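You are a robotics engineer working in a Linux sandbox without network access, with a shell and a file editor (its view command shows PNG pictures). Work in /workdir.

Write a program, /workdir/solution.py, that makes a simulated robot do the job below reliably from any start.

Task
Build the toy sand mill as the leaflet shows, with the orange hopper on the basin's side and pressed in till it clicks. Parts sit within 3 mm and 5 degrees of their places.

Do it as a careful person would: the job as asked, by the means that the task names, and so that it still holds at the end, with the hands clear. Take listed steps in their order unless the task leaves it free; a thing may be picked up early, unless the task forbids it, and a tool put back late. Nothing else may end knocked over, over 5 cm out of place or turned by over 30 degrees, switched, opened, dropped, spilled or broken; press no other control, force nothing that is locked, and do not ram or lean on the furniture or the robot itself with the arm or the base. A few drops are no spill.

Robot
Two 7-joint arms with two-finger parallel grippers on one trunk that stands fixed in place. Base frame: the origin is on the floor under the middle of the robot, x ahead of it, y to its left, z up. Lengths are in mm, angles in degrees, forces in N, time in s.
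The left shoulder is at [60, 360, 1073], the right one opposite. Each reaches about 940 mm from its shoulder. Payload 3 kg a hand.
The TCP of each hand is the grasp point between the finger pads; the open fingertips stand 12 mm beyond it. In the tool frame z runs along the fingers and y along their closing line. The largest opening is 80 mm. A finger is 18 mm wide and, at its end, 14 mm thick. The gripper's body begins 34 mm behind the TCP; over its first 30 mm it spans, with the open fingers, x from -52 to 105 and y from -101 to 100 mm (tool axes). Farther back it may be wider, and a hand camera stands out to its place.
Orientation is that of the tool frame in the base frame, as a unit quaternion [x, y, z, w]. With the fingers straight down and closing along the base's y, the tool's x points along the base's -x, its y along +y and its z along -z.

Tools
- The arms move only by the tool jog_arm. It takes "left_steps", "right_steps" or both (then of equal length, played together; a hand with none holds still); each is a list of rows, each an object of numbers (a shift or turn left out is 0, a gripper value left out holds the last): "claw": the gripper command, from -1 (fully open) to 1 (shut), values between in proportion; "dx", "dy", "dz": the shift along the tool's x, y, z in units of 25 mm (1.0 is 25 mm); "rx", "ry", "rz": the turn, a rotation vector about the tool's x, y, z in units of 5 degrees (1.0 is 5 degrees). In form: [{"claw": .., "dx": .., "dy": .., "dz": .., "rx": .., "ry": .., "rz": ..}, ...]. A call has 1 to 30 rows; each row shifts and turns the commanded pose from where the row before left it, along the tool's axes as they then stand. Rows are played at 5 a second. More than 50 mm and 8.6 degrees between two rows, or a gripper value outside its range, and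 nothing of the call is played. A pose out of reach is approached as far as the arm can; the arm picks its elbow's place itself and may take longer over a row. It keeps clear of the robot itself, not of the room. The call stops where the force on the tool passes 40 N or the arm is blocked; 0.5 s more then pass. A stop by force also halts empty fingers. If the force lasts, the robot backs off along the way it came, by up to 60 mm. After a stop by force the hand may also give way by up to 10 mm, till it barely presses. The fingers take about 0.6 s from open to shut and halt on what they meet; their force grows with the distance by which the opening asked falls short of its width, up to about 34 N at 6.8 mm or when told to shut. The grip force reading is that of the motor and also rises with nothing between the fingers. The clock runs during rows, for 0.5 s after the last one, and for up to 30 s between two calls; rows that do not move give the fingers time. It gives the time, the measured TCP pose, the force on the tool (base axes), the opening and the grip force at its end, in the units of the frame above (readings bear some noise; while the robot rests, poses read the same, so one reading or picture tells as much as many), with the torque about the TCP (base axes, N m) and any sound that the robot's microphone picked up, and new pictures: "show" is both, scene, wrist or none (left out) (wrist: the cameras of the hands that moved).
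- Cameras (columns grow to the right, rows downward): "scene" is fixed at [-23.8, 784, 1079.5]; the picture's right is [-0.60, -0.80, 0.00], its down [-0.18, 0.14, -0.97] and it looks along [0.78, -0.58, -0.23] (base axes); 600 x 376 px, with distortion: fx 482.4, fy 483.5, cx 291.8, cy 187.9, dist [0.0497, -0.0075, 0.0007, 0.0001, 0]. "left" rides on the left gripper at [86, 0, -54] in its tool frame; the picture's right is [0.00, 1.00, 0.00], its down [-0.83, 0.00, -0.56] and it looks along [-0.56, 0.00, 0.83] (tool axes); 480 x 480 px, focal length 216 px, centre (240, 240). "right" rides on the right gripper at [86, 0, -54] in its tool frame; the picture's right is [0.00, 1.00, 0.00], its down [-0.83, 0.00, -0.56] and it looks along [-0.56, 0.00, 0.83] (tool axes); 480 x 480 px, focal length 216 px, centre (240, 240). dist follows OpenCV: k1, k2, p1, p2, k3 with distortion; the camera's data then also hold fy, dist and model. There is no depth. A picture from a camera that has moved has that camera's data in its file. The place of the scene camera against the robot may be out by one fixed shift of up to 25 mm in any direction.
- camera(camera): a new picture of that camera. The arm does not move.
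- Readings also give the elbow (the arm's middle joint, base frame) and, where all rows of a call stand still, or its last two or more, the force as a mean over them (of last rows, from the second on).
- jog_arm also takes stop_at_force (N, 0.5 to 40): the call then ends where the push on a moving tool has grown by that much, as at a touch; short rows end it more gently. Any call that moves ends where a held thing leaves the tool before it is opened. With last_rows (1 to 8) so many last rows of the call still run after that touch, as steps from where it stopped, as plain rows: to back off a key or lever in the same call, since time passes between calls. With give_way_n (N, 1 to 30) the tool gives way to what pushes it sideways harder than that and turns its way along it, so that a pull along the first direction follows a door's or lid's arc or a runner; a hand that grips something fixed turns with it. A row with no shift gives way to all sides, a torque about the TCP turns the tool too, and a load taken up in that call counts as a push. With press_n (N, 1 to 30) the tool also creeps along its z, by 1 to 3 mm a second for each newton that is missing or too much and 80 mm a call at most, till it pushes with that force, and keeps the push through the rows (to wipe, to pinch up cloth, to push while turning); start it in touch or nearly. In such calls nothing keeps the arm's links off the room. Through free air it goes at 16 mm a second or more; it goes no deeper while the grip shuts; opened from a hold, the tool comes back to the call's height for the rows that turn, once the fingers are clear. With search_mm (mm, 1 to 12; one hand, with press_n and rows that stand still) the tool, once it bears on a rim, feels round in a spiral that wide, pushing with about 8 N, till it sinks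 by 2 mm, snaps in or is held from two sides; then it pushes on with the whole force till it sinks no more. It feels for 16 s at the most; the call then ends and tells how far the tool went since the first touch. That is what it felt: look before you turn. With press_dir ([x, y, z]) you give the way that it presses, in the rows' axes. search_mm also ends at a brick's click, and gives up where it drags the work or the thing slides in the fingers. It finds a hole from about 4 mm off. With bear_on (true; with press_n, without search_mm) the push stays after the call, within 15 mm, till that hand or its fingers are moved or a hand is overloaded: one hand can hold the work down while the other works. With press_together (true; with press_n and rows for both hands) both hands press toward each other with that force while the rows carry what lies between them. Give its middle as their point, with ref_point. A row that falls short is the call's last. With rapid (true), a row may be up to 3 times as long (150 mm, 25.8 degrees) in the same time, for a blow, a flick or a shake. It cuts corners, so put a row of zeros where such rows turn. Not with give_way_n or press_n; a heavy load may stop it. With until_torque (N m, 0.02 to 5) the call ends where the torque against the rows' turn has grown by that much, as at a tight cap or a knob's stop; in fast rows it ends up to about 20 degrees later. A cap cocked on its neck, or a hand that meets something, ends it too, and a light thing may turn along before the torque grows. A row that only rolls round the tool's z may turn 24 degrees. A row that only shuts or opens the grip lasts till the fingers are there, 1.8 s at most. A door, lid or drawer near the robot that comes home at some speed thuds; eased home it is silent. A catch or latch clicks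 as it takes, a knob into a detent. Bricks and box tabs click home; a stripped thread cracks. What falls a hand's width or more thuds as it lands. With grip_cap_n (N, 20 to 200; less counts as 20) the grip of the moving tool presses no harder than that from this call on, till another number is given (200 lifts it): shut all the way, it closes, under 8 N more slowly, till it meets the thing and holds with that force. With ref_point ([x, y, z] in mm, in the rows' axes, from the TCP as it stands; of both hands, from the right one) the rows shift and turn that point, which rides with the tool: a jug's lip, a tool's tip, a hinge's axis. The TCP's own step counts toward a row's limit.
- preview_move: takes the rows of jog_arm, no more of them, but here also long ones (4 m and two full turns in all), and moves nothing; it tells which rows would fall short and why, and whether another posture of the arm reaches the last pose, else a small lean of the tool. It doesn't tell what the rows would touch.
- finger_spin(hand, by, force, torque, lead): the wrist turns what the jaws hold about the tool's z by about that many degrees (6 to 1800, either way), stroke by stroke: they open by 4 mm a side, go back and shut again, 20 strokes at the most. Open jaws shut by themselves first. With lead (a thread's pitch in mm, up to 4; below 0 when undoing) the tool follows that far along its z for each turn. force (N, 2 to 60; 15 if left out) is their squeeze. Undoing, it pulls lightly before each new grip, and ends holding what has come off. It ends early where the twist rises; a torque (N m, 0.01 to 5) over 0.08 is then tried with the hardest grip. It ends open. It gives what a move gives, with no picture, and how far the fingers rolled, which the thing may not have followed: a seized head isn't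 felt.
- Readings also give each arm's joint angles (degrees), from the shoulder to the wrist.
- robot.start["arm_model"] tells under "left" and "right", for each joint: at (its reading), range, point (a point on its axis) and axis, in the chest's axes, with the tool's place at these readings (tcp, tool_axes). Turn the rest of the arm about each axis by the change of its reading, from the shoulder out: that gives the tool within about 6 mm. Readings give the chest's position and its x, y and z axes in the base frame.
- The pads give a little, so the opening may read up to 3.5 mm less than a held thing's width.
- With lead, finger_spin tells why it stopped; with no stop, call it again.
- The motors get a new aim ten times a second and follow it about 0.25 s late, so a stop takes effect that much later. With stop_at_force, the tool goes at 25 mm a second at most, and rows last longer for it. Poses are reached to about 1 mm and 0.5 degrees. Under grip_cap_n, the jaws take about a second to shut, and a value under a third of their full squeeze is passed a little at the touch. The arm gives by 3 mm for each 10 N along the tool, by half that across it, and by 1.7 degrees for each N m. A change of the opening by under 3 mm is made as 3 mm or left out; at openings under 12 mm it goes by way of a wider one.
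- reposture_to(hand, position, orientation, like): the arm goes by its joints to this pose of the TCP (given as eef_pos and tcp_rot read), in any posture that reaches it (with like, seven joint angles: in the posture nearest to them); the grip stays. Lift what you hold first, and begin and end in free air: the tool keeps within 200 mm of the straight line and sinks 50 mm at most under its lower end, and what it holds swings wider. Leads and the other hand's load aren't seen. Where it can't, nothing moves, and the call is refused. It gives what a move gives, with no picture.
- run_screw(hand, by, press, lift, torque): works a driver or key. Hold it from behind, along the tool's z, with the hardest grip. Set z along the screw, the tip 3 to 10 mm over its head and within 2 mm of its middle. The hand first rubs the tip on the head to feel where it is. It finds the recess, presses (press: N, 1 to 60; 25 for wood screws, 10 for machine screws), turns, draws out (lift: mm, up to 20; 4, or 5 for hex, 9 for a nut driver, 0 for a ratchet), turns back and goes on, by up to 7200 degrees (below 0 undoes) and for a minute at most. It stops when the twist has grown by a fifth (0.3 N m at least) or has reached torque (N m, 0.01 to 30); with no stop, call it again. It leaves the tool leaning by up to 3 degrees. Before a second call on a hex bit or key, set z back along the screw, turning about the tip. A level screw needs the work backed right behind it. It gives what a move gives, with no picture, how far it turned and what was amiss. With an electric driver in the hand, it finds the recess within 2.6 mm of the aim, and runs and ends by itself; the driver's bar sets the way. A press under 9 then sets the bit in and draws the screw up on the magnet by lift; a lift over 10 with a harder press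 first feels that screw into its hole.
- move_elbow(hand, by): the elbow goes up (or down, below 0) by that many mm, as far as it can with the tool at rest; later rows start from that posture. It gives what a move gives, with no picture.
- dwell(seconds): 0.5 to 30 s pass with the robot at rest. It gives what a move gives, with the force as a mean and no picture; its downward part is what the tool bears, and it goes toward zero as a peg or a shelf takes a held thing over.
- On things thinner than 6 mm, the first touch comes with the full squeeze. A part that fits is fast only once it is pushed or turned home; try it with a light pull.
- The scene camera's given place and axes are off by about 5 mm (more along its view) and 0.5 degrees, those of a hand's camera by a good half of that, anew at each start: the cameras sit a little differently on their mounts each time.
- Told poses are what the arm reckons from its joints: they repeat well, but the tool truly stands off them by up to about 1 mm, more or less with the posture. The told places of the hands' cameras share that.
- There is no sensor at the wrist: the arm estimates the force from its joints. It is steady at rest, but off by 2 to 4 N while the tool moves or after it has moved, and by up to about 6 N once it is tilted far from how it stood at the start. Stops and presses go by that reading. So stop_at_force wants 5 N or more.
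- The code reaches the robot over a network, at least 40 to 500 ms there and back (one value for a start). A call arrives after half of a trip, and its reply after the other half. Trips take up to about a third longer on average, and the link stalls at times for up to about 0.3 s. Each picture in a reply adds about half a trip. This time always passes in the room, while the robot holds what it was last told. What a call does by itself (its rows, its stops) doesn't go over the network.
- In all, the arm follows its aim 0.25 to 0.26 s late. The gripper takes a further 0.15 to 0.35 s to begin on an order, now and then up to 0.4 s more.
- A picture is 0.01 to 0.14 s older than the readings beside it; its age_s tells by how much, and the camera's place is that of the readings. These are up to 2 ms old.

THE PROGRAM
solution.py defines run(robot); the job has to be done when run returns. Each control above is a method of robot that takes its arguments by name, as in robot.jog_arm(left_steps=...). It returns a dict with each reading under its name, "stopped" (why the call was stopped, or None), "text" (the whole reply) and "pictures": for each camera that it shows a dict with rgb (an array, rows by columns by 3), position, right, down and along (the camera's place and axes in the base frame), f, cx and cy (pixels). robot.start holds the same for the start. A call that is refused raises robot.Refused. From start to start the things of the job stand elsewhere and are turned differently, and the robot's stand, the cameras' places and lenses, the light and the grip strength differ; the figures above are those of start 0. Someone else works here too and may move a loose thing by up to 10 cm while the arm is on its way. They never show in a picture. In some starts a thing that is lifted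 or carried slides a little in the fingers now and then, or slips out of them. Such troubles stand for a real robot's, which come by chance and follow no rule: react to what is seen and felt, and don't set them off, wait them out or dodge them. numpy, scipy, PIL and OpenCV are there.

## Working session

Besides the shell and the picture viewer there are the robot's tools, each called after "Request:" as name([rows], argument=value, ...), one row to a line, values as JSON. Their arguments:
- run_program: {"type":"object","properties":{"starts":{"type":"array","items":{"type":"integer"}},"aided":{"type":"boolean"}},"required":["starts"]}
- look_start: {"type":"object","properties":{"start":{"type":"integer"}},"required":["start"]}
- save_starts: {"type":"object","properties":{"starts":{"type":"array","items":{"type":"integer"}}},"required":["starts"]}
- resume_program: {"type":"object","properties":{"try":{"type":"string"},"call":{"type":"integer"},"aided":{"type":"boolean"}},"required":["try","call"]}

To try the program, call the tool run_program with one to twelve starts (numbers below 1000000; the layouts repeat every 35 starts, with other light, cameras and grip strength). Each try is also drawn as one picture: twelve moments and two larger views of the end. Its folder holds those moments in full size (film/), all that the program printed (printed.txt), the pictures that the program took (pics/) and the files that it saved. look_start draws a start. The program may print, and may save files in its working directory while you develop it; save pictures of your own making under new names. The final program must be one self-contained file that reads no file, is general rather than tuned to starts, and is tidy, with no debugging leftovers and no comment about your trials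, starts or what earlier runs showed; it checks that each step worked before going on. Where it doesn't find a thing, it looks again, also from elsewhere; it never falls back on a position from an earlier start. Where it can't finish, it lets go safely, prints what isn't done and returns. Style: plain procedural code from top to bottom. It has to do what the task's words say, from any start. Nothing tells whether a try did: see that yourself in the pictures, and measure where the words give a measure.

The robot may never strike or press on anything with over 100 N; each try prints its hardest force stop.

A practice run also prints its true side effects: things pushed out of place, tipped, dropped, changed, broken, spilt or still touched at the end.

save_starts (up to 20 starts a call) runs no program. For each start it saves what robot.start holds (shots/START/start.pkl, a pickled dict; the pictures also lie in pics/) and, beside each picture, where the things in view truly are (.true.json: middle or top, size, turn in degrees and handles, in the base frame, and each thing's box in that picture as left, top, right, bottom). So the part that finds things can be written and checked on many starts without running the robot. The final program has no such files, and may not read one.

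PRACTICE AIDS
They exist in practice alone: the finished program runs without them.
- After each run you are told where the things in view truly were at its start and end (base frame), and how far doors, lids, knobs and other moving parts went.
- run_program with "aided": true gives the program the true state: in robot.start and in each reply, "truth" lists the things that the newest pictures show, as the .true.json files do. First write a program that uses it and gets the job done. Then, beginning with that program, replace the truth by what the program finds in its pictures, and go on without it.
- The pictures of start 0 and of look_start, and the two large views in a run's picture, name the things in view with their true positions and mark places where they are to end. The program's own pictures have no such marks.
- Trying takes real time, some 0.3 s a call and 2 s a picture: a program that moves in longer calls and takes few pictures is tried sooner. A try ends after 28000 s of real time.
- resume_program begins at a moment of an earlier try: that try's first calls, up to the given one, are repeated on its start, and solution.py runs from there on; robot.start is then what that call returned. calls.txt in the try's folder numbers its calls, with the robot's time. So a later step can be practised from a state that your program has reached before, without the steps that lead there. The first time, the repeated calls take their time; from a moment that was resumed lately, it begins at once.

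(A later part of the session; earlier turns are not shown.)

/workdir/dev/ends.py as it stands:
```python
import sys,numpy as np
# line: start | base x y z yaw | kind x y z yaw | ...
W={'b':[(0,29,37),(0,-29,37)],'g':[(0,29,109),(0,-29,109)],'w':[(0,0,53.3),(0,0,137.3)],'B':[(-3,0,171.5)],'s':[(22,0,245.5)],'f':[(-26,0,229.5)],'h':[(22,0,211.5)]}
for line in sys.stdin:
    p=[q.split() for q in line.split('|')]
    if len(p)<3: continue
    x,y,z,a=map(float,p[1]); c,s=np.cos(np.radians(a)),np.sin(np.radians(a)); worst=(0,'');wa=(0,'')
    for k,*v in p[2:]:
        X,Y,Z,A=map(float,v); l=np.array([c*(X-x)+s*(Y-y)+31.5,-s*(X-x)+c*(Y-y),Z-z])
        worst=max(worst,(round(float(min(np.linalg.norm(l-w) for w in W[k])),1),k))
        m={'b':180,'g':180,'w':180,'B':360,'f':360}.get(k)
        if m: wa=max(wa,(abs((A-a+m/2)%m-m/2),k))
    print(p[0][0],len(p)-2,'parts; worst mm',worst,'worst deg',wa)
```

View /workdir/pics/m213.png

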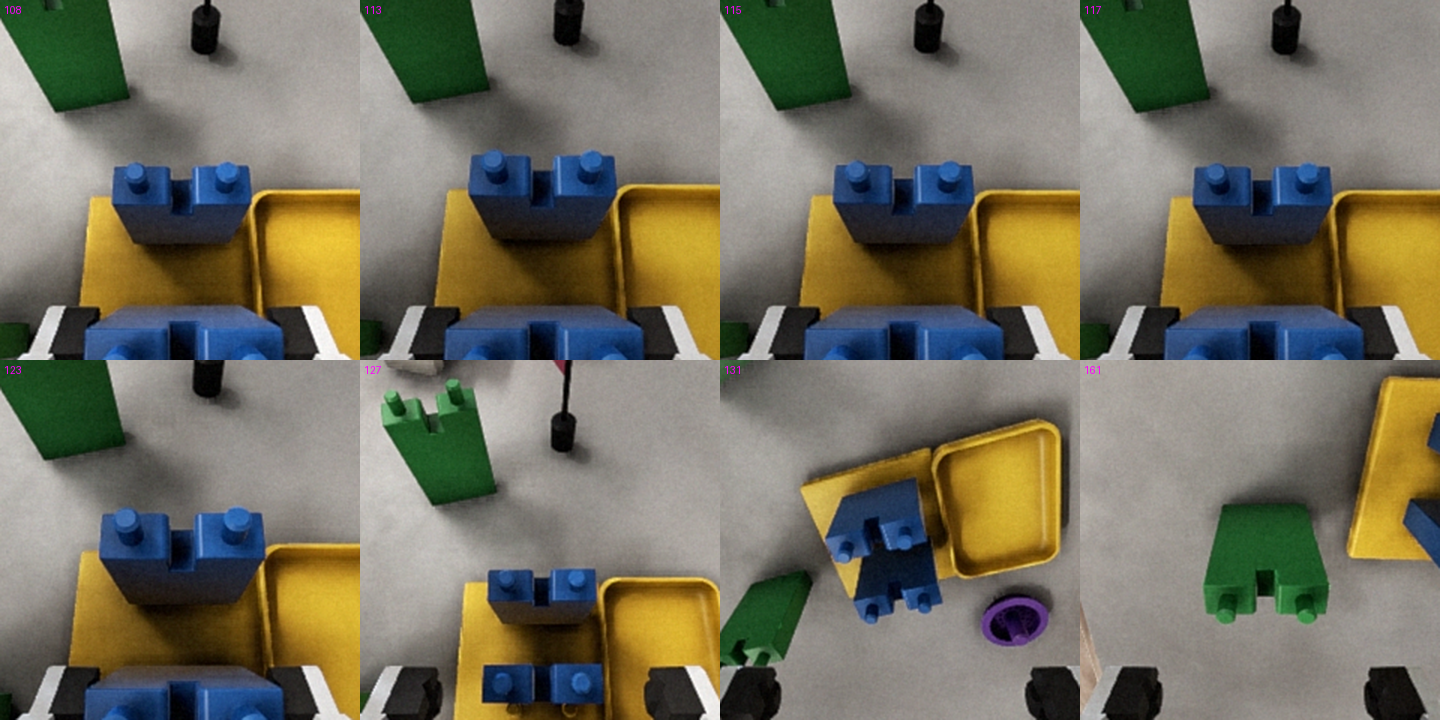

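Request:
run_program(starts=[224,225,226,227,228,229,230,231,232,233,234])

```text
start 224: the program ran to its end; ended at 647 s after 305 calls; force stops 0; side effects: none; picture: runs/026_start224/film.png
truly, at the start (base frame, mm): yellow mill base middle [700.0, 238.0, 745.0], turned -91.0 degrees; blue side frame middle [636.0, 426.0, 768.0], turned 112.0 degrees; blue side frame middle [873.0, 131.0, 768.0], turned 27.0 degrees; red paddle wheel middle [705.0, 649.0, 767.0], turned 121.0 degrees; green side frame middle [577.0, 271.0, 780.0], turned -43.0 degrees; green side frame middle [631.0, 49.0, 780.0], turned -100.0 degrees; red paddle wheel middle [542.0, -55.0, 767.0], turned 60.0 degrees; white bridge middle [524.0, 532.0, 759.0], turned 91.0 degrees; purple strainer middle [773.0, -52.0, 750.0], turned 25.0 degrees; pink flag middle [570.0, 196.0, 776.0], turned 125.0 degrees; orange hopper middle [666.0, -145.0, 760.0], turned 163.0 degrees; tennis ball middle [888.0, -65.0, 770.0], turned 89.0 degrees; black trinket dish middle [888.0, -65.0, 743.0], turned -91.0 degrees
truly, at the end (base frame, mm): yellow mill base middle [698.0, 238.0, 745.0], turned -91.0 degrees; blue side frame middle [728.0, 270.0, 782.0], turned 89.0 degrees; blue side frame middle [670.0, 271.0, 782.0], turned -91.0 degrees; red paddle wheel middle [700.0, 271.0, 799.0], turned 89.0 degrees; green side frame middle [670.0, 271.0, 854.0], turned -91.0 degrees; green side frame middle [728.0, 270.0, 854.0], turned -91.0 degrees; red paddle wheel middle [700.0, 270.0, 883.0], turned 89.0 degrees; white bridge middle [700.0, 273.0, 917.0], turned -90.0 degrees; purple strainer middle [700.0, 248.0, 991.0], turned 28.0 degrees; pink flag middle [700.0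, 296.0, 975.0], turned -91.0 degrees; orange hopper middle [699.0, 248.0, 957.0], turned 168.0 degrees
Setback: the flag does not sit right

start 225: the program ran to its end; ended at 632 s after 335 calls; force stops 0; side effects: none; picture: runs/026_start225/film.png
truly, at the start (base frame, mm): yellow mill base middle [775.0, -295.0, 756.0], turned 172.0 degrees; blue side frame middle [711.0, -115.0, 779.0], turned 145.0 degrees; blue side frame middle [775.0, 316.0, 779.0], turned -43.0 degrees; red paddle wheel middle [629.0, 158.0, 777.0], turned 97.0 degrees; green side frame middle [598.0, -188.0, 791.0], turned -175.0 degrees; green side frame middle [738.0, -180.0, 791.0], turned -37.0 degrees; red paddle wheel middle [597.0, -112.0, 777.0], turned -92.0 degrees; white bridge middle [697.0, 12.0, 769.0], turned 76.0 degrees; purple strainer middle [683.0, -397.0, 760.0], turned -109.0 degrees; pink flag middle [839.0, 101.0, 786.0], turned 117.0 degrees; orange hopper middle [846.0, -176.0, 770.0], turned -39.0 degrees
truly, at the end (base frame, mm): yellow mill base middle [775.0, -295.0, 756.0], turned 172.0 degrees; blue side frame middle [802.0, -328.0, 793.0], turned 172.0 degrees; blue side frame middle [811.0, -271.0, 793.0], turned 172.0 degrees; red paddle wheel middle [807.0, -299.0, 809.0], turned 172.0 degrees; green side frame middle [803.0, -328.0, 865.0], turned 172.0 degrees; green side frame middle [811.0, -271.0, 865.0], turned 172.0 degrees; red paddle wheel middle [806.0, -299.0, 893.0], turned -8.0 degrees; white bridge middle [810.0, -300.0, 927.0], turned 172.0 degrees; purple strainer middle [785.0, -296.0, 1001.0], turned -115.0 degrees; pink flag middle [832.0, -303.0, 985.0], turned 171.0 degrees; orange hopper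 middle [785.0, -296.0, 967.0], turned -38.0 degrees
Setback: the paddle wheel left its place

start 226: the program ran to its end; ended at 626 s after 328 calls; force stops 0; side effects: none; picture: runs/026_start226/film.png
truly, at the start (base frame, mm): yellow mill base middle [679.0, 6.0, 757.0], turned -85.0 degrees; blue side frame middle [578.0, 111.0, 780.0], turned 142.0 degrees; blue side frame middle [523.0, 303.0, 780.0], turned -167.0 degrees; red paddle wheel middle [604.0, 426.0, 778.0], turned -21.0 degrees; green side frame middle [494.0, -66.0, 792.0], turned -43.0 degrees; green side frame middle [613.0, -129.0, 792.0], turned 114.0 degrees; red paddle wheel middle [584.0, -230.0, 778.0], turned -126.0 degrees; white bridge middle [761.0, 347.0, 770.0], turned 137.0 degrees; purple strainer middle [727.0, -233.0, 761.0], turned -132.0 degrees; pink flag middle [525.0, 237.0, 787.0], turned 146.0 degrees; orange hopper middle [493.0, 46.0, 771.0], turned -11.0 degrees
truly, at the end (base frame, mm): yellow mill base middle [678.0, 7.0, 757.0], turned -85.0 degrees; blue side frame middle [704.0, 41.0, 794.0], turned 95.0 degrees; blue side frame middle [646.0, 36.0, 794.0], turned -85.0 degrees; red paddle wheel middle [676.0, 39.0, 810.0], turned -85.0 degrees; green side frame middle [647.0, 36.0, 866.0], turned 95.0 degrees; green side frame middle [704.0, 41.0, 866.0], turned 95.0 degrees; red paddle wheel middle [676.0, 38.0, 894.0], turned -85.0 degrees; white bridge middle [675.0, 41.0, 928.0], turned -85.0 degrees; purple strainer middle [678.0, 16.0, 1002.0], turned -162.0 degrees; pink flag middle [673.0, 64.0, 986.0], turned -85.0 degrees; orange hopper middle [678.0, 16.0, 968.0], turned -16.0 degrees
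Setback: the purple strainer slid in the fingers

start 227: the program ran to its end; ended at 618 s after 316 calls; force stops 0; side effects: none; picture: runs/026_start227/film.png
truly, at the start (base frame, mm): yellow mill base middle [680.0, -75.0, 751.0], turned -106.0 degrees; blue side frame middle [587.0, 193.0, 774.0], turned 84.0 degrees; blue side frame middle [787.0, -94.0, 774.0], turned 15.0 degrees; red paddle wheel middle [512.0, 47.0, 773.0], turned 59.0 degrees; green side frame middle [570.0, -359.0, 786.0], turned -119.0 degrees; green side frame middle [774.0, -246.0, 786.0], turned -41.0 degrees; red paddle wheel middle [454.0, -385.0, 773.0], turned -110.0 degrees; white bridge middle [805.0, 233.0, 765.0], turned -65.0 degrees; purple strainer middle [682.0, -253.0, 756.0], turned 142.0 degrees; pink flag middle [801.0, 97.0, 782.0], turned 94.0 degrees; orange hopper middle [507.0, -134.0, 766.0], turned 63.0 degrees; tennis ball middle [780.0, -455.0, 776.0], turned 61.0 degrees; black trinket dish middle [780.0, -455.0, 749.0], turned -119.0 degrees
truly, at the end (base frame, mm): yellow mill base middle [679.0, -75.0, 751.0], turned -106.0 degrees; blue side frame middle [715.0, -53.0, 788.0], turned 75.0 degrees; blue side frame middle [659.0, -37.0, 788.0], turned 74.0 degrees; red paddle wheel middle [687.0, -44.0, 804.0], turned 74.0 degrees; green side frame middle [715.0, -53.0, 860.0], turned -105.0 degrees; green side frame middle [659.0, -37.0, 860.0], turned -106.0 degrees; red paddle wheel middle [687.0, -45.0, 888.0], turned -106.0 degrees; white bridge middle [688.0, -42.0, 923.0], turned -105.0 degrees; purple strainer middle [682.0, -66.0, 997.0], turned 144.0 degrees; pink flag middle [694.0, -20.0, 981.0],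 turned -105.0 degrees; orange hopper middle [682.0, -66.0, 963.0], turned 58.0 degrees
Setback: the purple strainer left its place

start 228: the program ran to its end; ended at 925 s after 446 calls; force stops 0; side effects: none; picture: runs/026_start228/film.png
truly, at the start (base frame, mm): yellow mill base middle [664.0, 77.0, 756.0], turned 42.0 degrees; blue side frame middle [630.0, 221.0, 779.0], turned -126.0 degrees; blue side frame middle [551.0, 285.0, 779.0], turned 21.0 degrees; red paddle wheel middle [705.0, 430.0, 778.0], turned -14.0 degrees; green side frame middle [807.0, -66.0, 791.0], turned 87.0 degrees; green side frame middle [589.0, -227.0, 791.0], turned 16.0 degrees; red paddle wheel middle [635.0, -95.0, 778.0], turned 122.0 degrees; white bridge middle [847.0, 251.0, 770.0], turned 18.0 degrees; purple strainer middle [505.0, 27.0, 761.0], turned 59.0 degrees; pink flag middle [873.0, 453.0, 787.0], turned 88.0 degrees; orange hopper middle [506.0, -204.0, 771.0], turned 168.0 degrees
truly, at the end (base frame, mm): yellow mill base middle [664.0, 77.0, 756.0], turned 42.0 degrees; blue side frame middle [621.0, 77.0, 793.0], turned -138.0 degrees; blue side frame middle [660.0, 34.0, 793.0], turned 42.0 degrees; red paddle wheel middle [642.0, 56.0, 893.0], turned 42.0 degrees; green side frame middle [622.0, 77.0, 865.0], turned -138.0 degrees; green side frame middle [660.0, 34.0, 865.0], turned -138.0 degrees; red paddle wheel middle [641.0, 56.0, 809.0], turned 42.0 degrees; white bridge middle [639.0, 54.0, 928.0], turned 42.0 degrees; purple strainer middle [658.0, 70.0, 1002.0], turned 65.0 degrees; pink flag middle [622.0, 39.0, 986.0], turned 43.0 degrees; orange hopper middle [658.0, 70.0, 968.0], turned 169.0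 degrees
Setback: the flag slipped out of the fingers

start 229: the program ran to its end; ended at 611 s after 318 calls; force stops 0; side effects: none; picture: runs/026_start229/film.png
truly, at the start (base frame, mm): yellow mill base middle [580.0, -97.0, 755.0], turned 161.0 degrees; blue side frame middle [668.0, 30.0, 778.0], turned -152.0 degrees; blue side frame middle [719.0, 113.0, 778.0], turned 93.0 degrees; red paddle wheel middle [719.0, 403.0, 776.0], turned -21.0 degrees; green side frame middle [789.0, -187.0, 790.0], turned -96.0 degrees; green side frame middle [537.0, -206.0, 790.0], turned 144.0 degrees; red paddle wheel middle [536.0, -320.0, 776.0], turned 94.0 degrees; white bridge middle [839.0, 151.0, 768.0], turned 123.0 degrees; purple strainer middle [686.0, -312.0, 759.0], turned -116.0 degrees; pink flag middle [680.0, 179.0, 785.0], turned -89.0 degrees; orange hopper middle [808.0, 24.0, 769.0], turned 102.0 degrees; tennis ball middle [789.0, -383.0, 779.0], turned 88.0 degrees
truly, at the end (base frame, mm): yellow mill base middle [580.0, -97.0, 755.0], turned 161.0 degrees; blue side frame middle [600.0, -135.0, 792.0], turned -19.0 degrees; blue side frame middle [619.0, -80.0, 792.0], turned 160.0 degrees; red paddle wheel middle [609.0, -108.0, 808.0], turned -19.0 degrees; green side frame middle [620.0, -80.0, 864.0], turned -19.0 degrees; green side frame middle [600.0, -135.0, 864.0], turned 161.0 degrees; red paddle wheel middle [610.0, -108.0, 892.0], turned -19.0 degrees; white bridge middle [613.0, -109.0, 926.0], turned 161.0 degrees; purple strainer middle [589.0, -100.0, 1000.0], turned -110.0 degrees; pink flag middle [634.0, -116.0, 984.0], turned 160.0 degrees; orange hopper middle [589.0, -101.0, 966.0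], turned 100.0 degrees
Setback: the purple strainer left its place

start 230: the program ran to its end; ended at 611 s after 318 calls; force stops 0; side effects: none; picture: runs/026_start230/film.png
truly, at the start (base frame, mm): yellow mill base middle [608.0, 8.0, 749.0], turned -127.0 degrees; blue side frame middle [832.0, 191.0, 772.0], turned 160.0 degrees; blue side frame middle [468.0, 133.0, 772.0], turned -143.0 degrees; red paddle wheel middle [827.0, 400.0, 770.0], turned -175.0 degrees; green side frame middle [710.0, -329.0, 784.0], turned 36.0 degrees; green side frame middle [690.0, -153.0, 784.0], turned -26.0 degrees; red paddle wheel middle [529.0, -188.0, 770.0], turned 136.0 degrees; white bridge middle [672.0, 186.0, 762.0], turned 53.0 degrees; purple strainer middle [573.0, -300.0, 753.0], turned 60.0 degrees; pink flag middle [493.0, 321.0, 779.0], turned -143.0 degrees; orange hopper middle [802.0, -102.0, 763.0], turned 147.0 degrees
truly, at the end (base frame, mm): yellow mill base middle [607.0, 8.0, 749.0], turned -126.0 degrees; blue side frame middle [603.0, 50.0, 786.0], turned -127.0 degrees; blue side frame middle [649.0, 16.0, 786.0], turned -127.0 degrees; red paddle wheel middle [626.0, 33.0, 802.0], turned -126.0 degrees; green side frame middle [603.0, 51.0, 858.0], turned 54.0 degrees; green side frame middle [649.0, 16.0, 858.0], turned 54.0 degrees; red paddle wheel middle [626.0, 33.0, 886.0], turned -127.0 degrees; white bridge middle [628.0, 36.0, 920.0], turned -126.0 degrees; purple strainer middle [613.0, 16.0, 995.0], turned 64.0 degrees; pink flag middle [641.0, 55.0, 978.0], turned -128.0 degrees; orange hopper middle [613.0, 16.0, 961.0], turned 143.0 degrees

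start 231: the program ran to its end; ended at 561 s after 297 calls; force stops 0; side effects: none; picture: runs/026_start231/film.png
truly, at the start (base frame, mm): yellow mill base middle [550.0, -94.0, 758.0], turned -97.0 degrees; blue side frame middle [576.0, 207.0, 781.0], turned 86.0 degrees; blue side frame middle [791.0, -88.0, 781.0], turned -118.0 degrees; red paddle wheel middle [795.0, 357.0, 779.0], turned -163.0 degrees; green side frame middle [650.0, -285.0, 793.0], turned -175.0 degrees; green side frame middle [623.0, 130.0, 793.0], turned -35.0 degrees; red paddle wheel middle [557.0, -275.0, 779.0], turned -114.0 degrees; white bridge middle [772.0, 197.0, 771.0], turned 71.0 degrees; purple strainer middle [672.0, -121.0, 762.0], turned 177.0 degrees; pink flag middle [544.0, 102.0, 788.0], turned -171.0 degrees; orange hopper middle [878.0, -68.0, 772.0], turned 26.0 degrees
truly, at the end (base frame, mm): yellow mill base middle [548.0, -95.0, 758.0], turned -96.0 degrees; blue side frame middle [522.0, -61.0, 795.0], turned 84.0 degrees; blue side frame middle [580.0, -67.0, 795.0], turned -95.0 degrees; red paddle wheel middle [551.0, -64.0, 811.0], turned -96.0 degrees; green side frame middle [523.0, -61.0, 867.0], turned 84.0 degrees; green side frame middle [580.0, -67.0, 867.0], turned -95.0 degrees; red paddle wheel middle [551.0, -65.0, 895.0], turned -95.0 degrees; white bridge middle [552.0, -62.0, 929.0], turned -95.0 degrees; purple strainer middle [549.0, -87.0, 1003.0], turned 177.0 degrees; pink flag middle [554.0, -38.0, 987.0], turned -96.0 degrees; orange hopper middle [550.0, -87.0, 969.0], turned 45.0 degrees

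start 232: the program ran to its end; ended at 658 s after 340 calls; force stops 0; side effects: none; picture: runs/026_start232/film.png
truly, at the start (base frame, mm): yellow mill base middle [704.0, 192.0, 750.0], turned 134.0 degrees; blue side frame middle [524.0, 587.0, 773.0], turned -124.0 degrees; blue side frame middle [793.0, 64.0, 773.0], turned 6.0 degrees; red paddle wheel middle [698.0, 367.0, 772.0], turned -43.0 degrees; green side frame middle [502.0, 59.0, 785.0], turned -31.0 degrees; green side frame middle [674.0, -38.0, 785.0], turned 28.0 degrees; red paddle wheel middle [646.0, -156.0, 772.0], turned -148.0 degrees; white bridge middle [529.0, 229.0, 764.0], turned 166.0 degrees; purple strainer middle [694.0, -276.0, 755.0], turned 149.0 degrees; pink flag middle [510.0, 328.0, 781.0], turned -152.0 degrees; orange hopper middle [812.0, 0.0, 765.0], turned 32.0 degrees; tennis ball middle [893.0, -154.0, 775.0], turned 126.0 degrees; black trinket dish middle [893.0, -154.0, 748.0], turned -54.0 degrees
truly, at the end (base frame, mm): yellow mill base middle [703.0, 192.0, 750.0], turned 134.0 degrees; blue side frame middle [704.0, 150.0, 787.0], turned -47.0 degrees; blue side frame middle [746.0, 189.0, 787.0], turned -47.0 degrees; red paddle wheel middle [725.0, 170.0, 803.0], turned -47.0 degrees; green side frame middle [746.0, 189.0, 859.0], turned -47.0 degrees; green side frame middle [704.0, 150.0, 859.0], turned -47.0 degrees; red paddle wheel middle [725.0, 170.0, 887.0], turned 133.0 degrees; white bridge middle [727.0, 168.0, 922.0], turned 133.0 degrees; purple strainer middle [710.0, 187.0, 996.0], turned 126.0 degrees; pink flag middle [743.0, 152.0, 980.0], turned 133.0 degrees; orange hopper middle [710.0, 186.0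, 962.0], turned 28.0 degrees
Setback: the paddle wheel left its place
Setback: the green frame slipped out of the fingers

start 233: the program ran to its end; ended at 569 s after 295 calls; force stops 0; side effects: none; picture: runs/026_start233/film.png
truly, at the start (base frame, mm): yellow mill base middle [652.0, 345.0, 758.0], turned -172.0 degrees; blue side frame middle [464.0, 471.0, 781.0], turned -52.0 degrees; blue side frame middle [573.0, 205.0, 781.0], turned -29.0 degrees; red paddle wheel middle [577.0, 665.0, 779.0], turned 178.0 degrees; green side frame middle [529.0, 69.0, 793.0], turned 165.0 degrees; green side frame middle [675.0, 214.0, 793.0], turned 79.0 degrees; red paddle wheel middle [653.0, -100.0, 779.0], turned 159.0 degrees; white bridge middle [637.0, 538.0, 771.0], turned 25.0 degrees; purple strainer middle [637.0, 106.0, 762.0], turned -90.0 degrees; pink flag middle [425.0, 581.0, 788.0], turned 143.0 degrees; orange hopper middle [782.0, 226.0, 772.0], turned 176.0 degrees
truly, at the end (base frame, mm): yellow mill base middle [651.0, 345.0, 758.0], turned -172.0 degrees; blue side frame middle [679.0, 379.0, 795.0], turned 8.0 degrees; blue side frame middle [687.0, 321.0, 795.0], turned -172.0 degrees; red paddle wheel middle [683.0, 349.0, 811.0], turned 8.0 degrees; green side frame middle [687.0, 321.0, 867.0], turned -172.0 degrees; green side frame middle [679.0, 378.0, 867.0], turned 9.0 degrees; red paddle wheel middle [684.0, 349.0, 895.0], turned -171.0 degrees; white bridge middle [687.0, 350.0, 929.0], turned -172.0 degrees; purple strainer middle [661.0, 346.0, 1004.0], turned -85.0 degrees; pink flag middle [709.0, 354.0, 987.0], turned -172.0 degrees; orange hopper middle [662.0, 346.0, 970.0],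 turned 168.0 degrees

start 234: the program ran to its end; ended at 568 s after 286 calls; force stops 0; side effects: none; picture: runs/026_start234/film.png
truly, at the start (base frame, mm): yellow mill base middle [704.0, 108.0, 752.0], turned -78.0 degrees; blue side frame middle [839.0, 37.0, 775.0], turned 79.0 degrees; blue side frame middle [856.0, 178.0, 775.0], turned 14.0 degrees; red paddle wheel middle [582.0, 284.0, 773.0], turned -57.0 degrees; green side frame middle [567.0, 24.0, 787.0], turned 125.0 degrees; green side frame middle [560.0, -121.0, 787.0], turned -168.0 degrees; red paddle wheel middle [567.0, -291.0, 773.0], turned 68.0 degrees; white bridge middle [805.0, 276.0, 765.0], turned 107.0 degrees; purple strainer middle [663.0, -87.0, 756.0], turned -120.0 degrees; pink flag middle [705.0, 453.0, 782.0], turned -108.0 degrees; orange hopper middle [779.0, -66.0, 766.0], turned 28.0 degrees; tennis ball middle [772.0, -204.0, 776.0], turned 98.0 degrees; black trinket dish middle [772.0, -204.0, 749.0], turned -82.0 degrees
truly, at the end (base frame, mm): yellow mill base middle [704.0, 107.0, 752.0], turned -78.0 degrees; blue side frame middle [726.0, 144.0, 789.0], turned 102.0 degrees; blue side frame middle [669.0, 131.0, 789.0], turned 102.0 degrees; red paddle wheel middle [698.0, 137.0, 805.0], turned -77.0 degrees; green side frame middle [670.0, 131.0, 861.0], turned 103.0 degrees; green side frame middle [726.0, 144.0, 861.0], turned 102.0 degrees; red paddle wheel middle [698.0, 137.0, 889.0], turned -78.0 degrees; white bridge middle [698.0, 140.0, 923.0], turned -77.0 degrees; purple strainer middle [704.0, 116.0, 997.0], turned -120.0 degrees; pink flag middle [692.0, 163.0, 981.0], turned -78.0 degrees; orange hopper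 middle [703.0, 116.0, 963.0], turned 27.0 degrees
```

```bash
cd /workdir && python3 dev/ends.py <<'E'
224|698 238 745 -91|b 728 270 782 89|b 670 271 782 -91|w 700 271 799 89|g 670 271 854 -91|g 728 270 854 -91|w 700 270 883 89|B 700 273 917 -90|s 700 248 991 0|f 700 296 975 -91|h 699 248 957 0
225|775 -295 756 172|b 802 -328 793 172|b 811 -271 793 172|w 807 -299 809 172|g 803 -328 865 172|g 811 -271 865 172|w 806 -299 893 -8|B 810 -300 927 172|s 785 -296 1001 0|f 832 -303 985 171|h 785 -296 967 0
226|678 7 757 -85|b 704 41 794 95|b 646 36 794 -85|w 676 39 810 -85|g 647 36 866 95|g 704 41 866 95|w 676 38 894 -85|B 675 41 928 -85|s 678 16 1002 0|f 673 64 986 -85|h 678 16 968 0
227|679 -75 751 -106|b 715 -53 788 75|b 659 -37 788 74|w 687 -44 804 74|g 715 -53 860 -105|g 659 -37 860 -106|w 687 -45 888 -106|B 688 -42 923 -105|s 682 -66 997 0|f 694 -20 981 -105|h 682 -66 963 0
228|664 77 756 42|b 621 77 793 -138|b 660 34 793 42|w 642 56 893 42|g 622 77 865 -138|g 660 34 865 -138|w 641 56 809 42|B 639 54 928 42|s 658 70 1002 0|f 622 39 986 43|h 658 70 968 0
229|580 -97 755 161|b 600 -135 792 -19|b 619 -80 792 160|w 609 -108 808 -19|g 620 -80 864 -19|g 600 -135 864 161|w 610 -108 892 -19|B 613 -109 926 161|s 589 -100 1000 0|f 634 -116 984 160|h 589 -101 966 0
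230|607 8 749 -126|b 603 50 786 -127|b 649 16 786 -127|w 626 33 802 -126|g 603 51 858 54|g 649 16 858 54|w 626 33 886 -127|B 628 36 920 -126|s 613 16 995 0|f 641 55 978 -128|h 613 16 961 0
231|548 -95 758 -96|b 522 -61 795 84|b 580 -67 795 -95|w 551 -64 811 -96|g 523 -61 867 84|g 580 -67 867 -95|w 551 -65 895 -95|B 552 -62 929 -95|s 549 -87 1003 0|f 554 -38 987 -96|h 550 -87 969 0
232|703 192 750 134|b 704 150 787 -47|b 746 189 787 -47|w 725 170 803 -47|g 746 189 859 -47|g 704 150 859 -47|w 725 170 887 133|B 727 168 922 133|s 710 187 996 0|f 743 152 980 133|h 710 186 962 0
233|651 345 758 -172|b 679 379 795 8|b 687 321 795 -172|w 683 349 811 8|g 687 321 867 -172|g 679 378 867 9|w 684 349 895 -171|B 687 350 929 -172|s 661 346 1004 0|f 709 354 987 -172|h 662 346 970 0
234|704 107 752 -78|b 726 144 789 102|b 669 131 789 102|w 698 137 805 -77|g 670 131 861 103|g 726 144 861 102|w 698 137 889 -78|B 698 140 923 -77|s 704 116 997 0|f 692 163 981 -78|h 703 116 963 0
E
cmp solution.py runs/026_start234/solution.py && cmp solution.py runs/024_start200/solution.py && echo same; grep -H . runs/02[456]_*/printed.txt
```

```text
224 10 parts; worst mm (2.2, 'w') worst deg (1.0, 'B')
225 10 parts; worst mm (1.0, 'B') worst deg (1.0, 'f')
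226 10 parts; worst mm (1.1, 's') worst deg (0.0, 'w')
227 10 parts; worst mm (1.0, 'w') worst deg (1.0, 'g')
228 10 parts; worst mm (1.4, 'w') worst deg (1.0, 'f')
229 10 parts; worst mm (1.1, 'w') worst deg (1.0, 'f')
230 10 parts; worst mm (1.1, 'g') worst deg (2.0, 'f')
231 10 parts; worst mm (1.8, 'h') worst deg (1.0, 'w')
232 10 parts; worst mm (1.9, 's') worst deg (1.0, 'w')
233 10 parts; worst mm (1.9, 'w') worst deg (1.0, 'w')
234 10 parts; worst mm (2.1, 's') worst deg (1.0, 'w')
same
runs/024_start202/printed.txt:Setback: the blue frame stands a little elsewhere
runs/024_start203/printed.txt:Setback: the blue frame slipped out of the fingers
runs/024_start205/printed.txt:Setback: the green frame slid in the fingers
runs/024_start206/printed.txt:Setback: the purple strainer left its place
runs/024_start207/printed.txt:Setback: the blue frame slipped out of the fingers
runs/024_start207/printed.txt:Setback: the hand was stopped on its way up
runs/025_start213/printed.txt:Setback: the blue frame does not sit right
runs/025_start217/printed.txt:Setback: the white bridge slipped out of the fingers
runs/026_start224/printed.txt:Setback: the flag does not sit right
runs/026_start225/printed.txt:Setback: the paddle wheel left its place
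runs/026_start226/printed.txt:Setback: the purple strainer slid in the fingers
runs/026_start227/printed.txt:Setback: the purple strainer left its place
runs/026_start228/printed.txt:Setback: the flag slipped out of the fingers
runs/026_start229/printed.txt:Setback: the purple strainer left its place
runs/026_start232/printed.txt:Setback: the paddle wheel left its place
runs/026_start232/printed.txt:Setback: the green frame slipped out of the fingers
```

View /workdir/runs/026_start228/film.png

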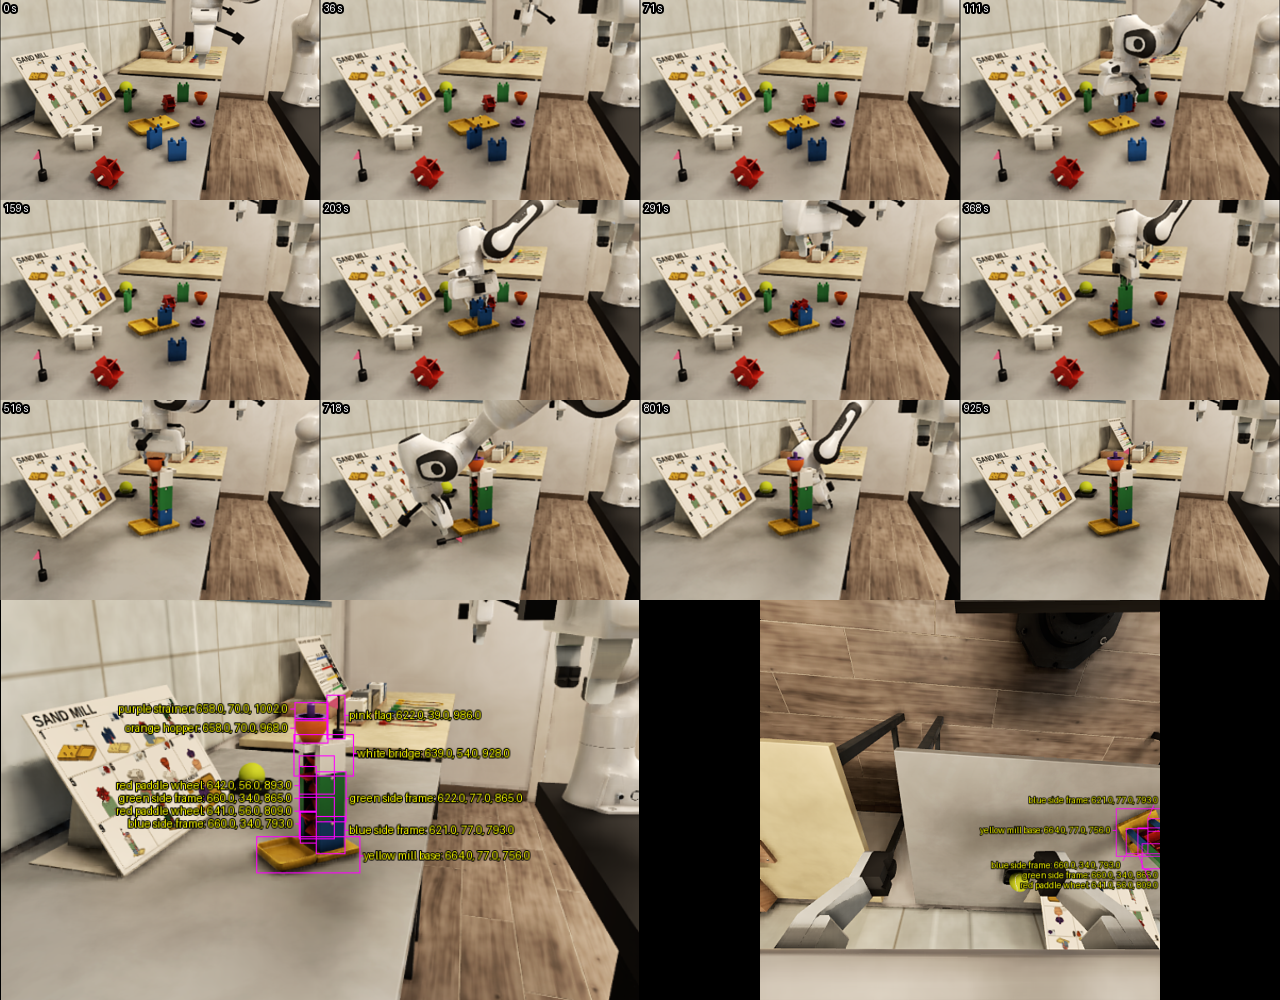

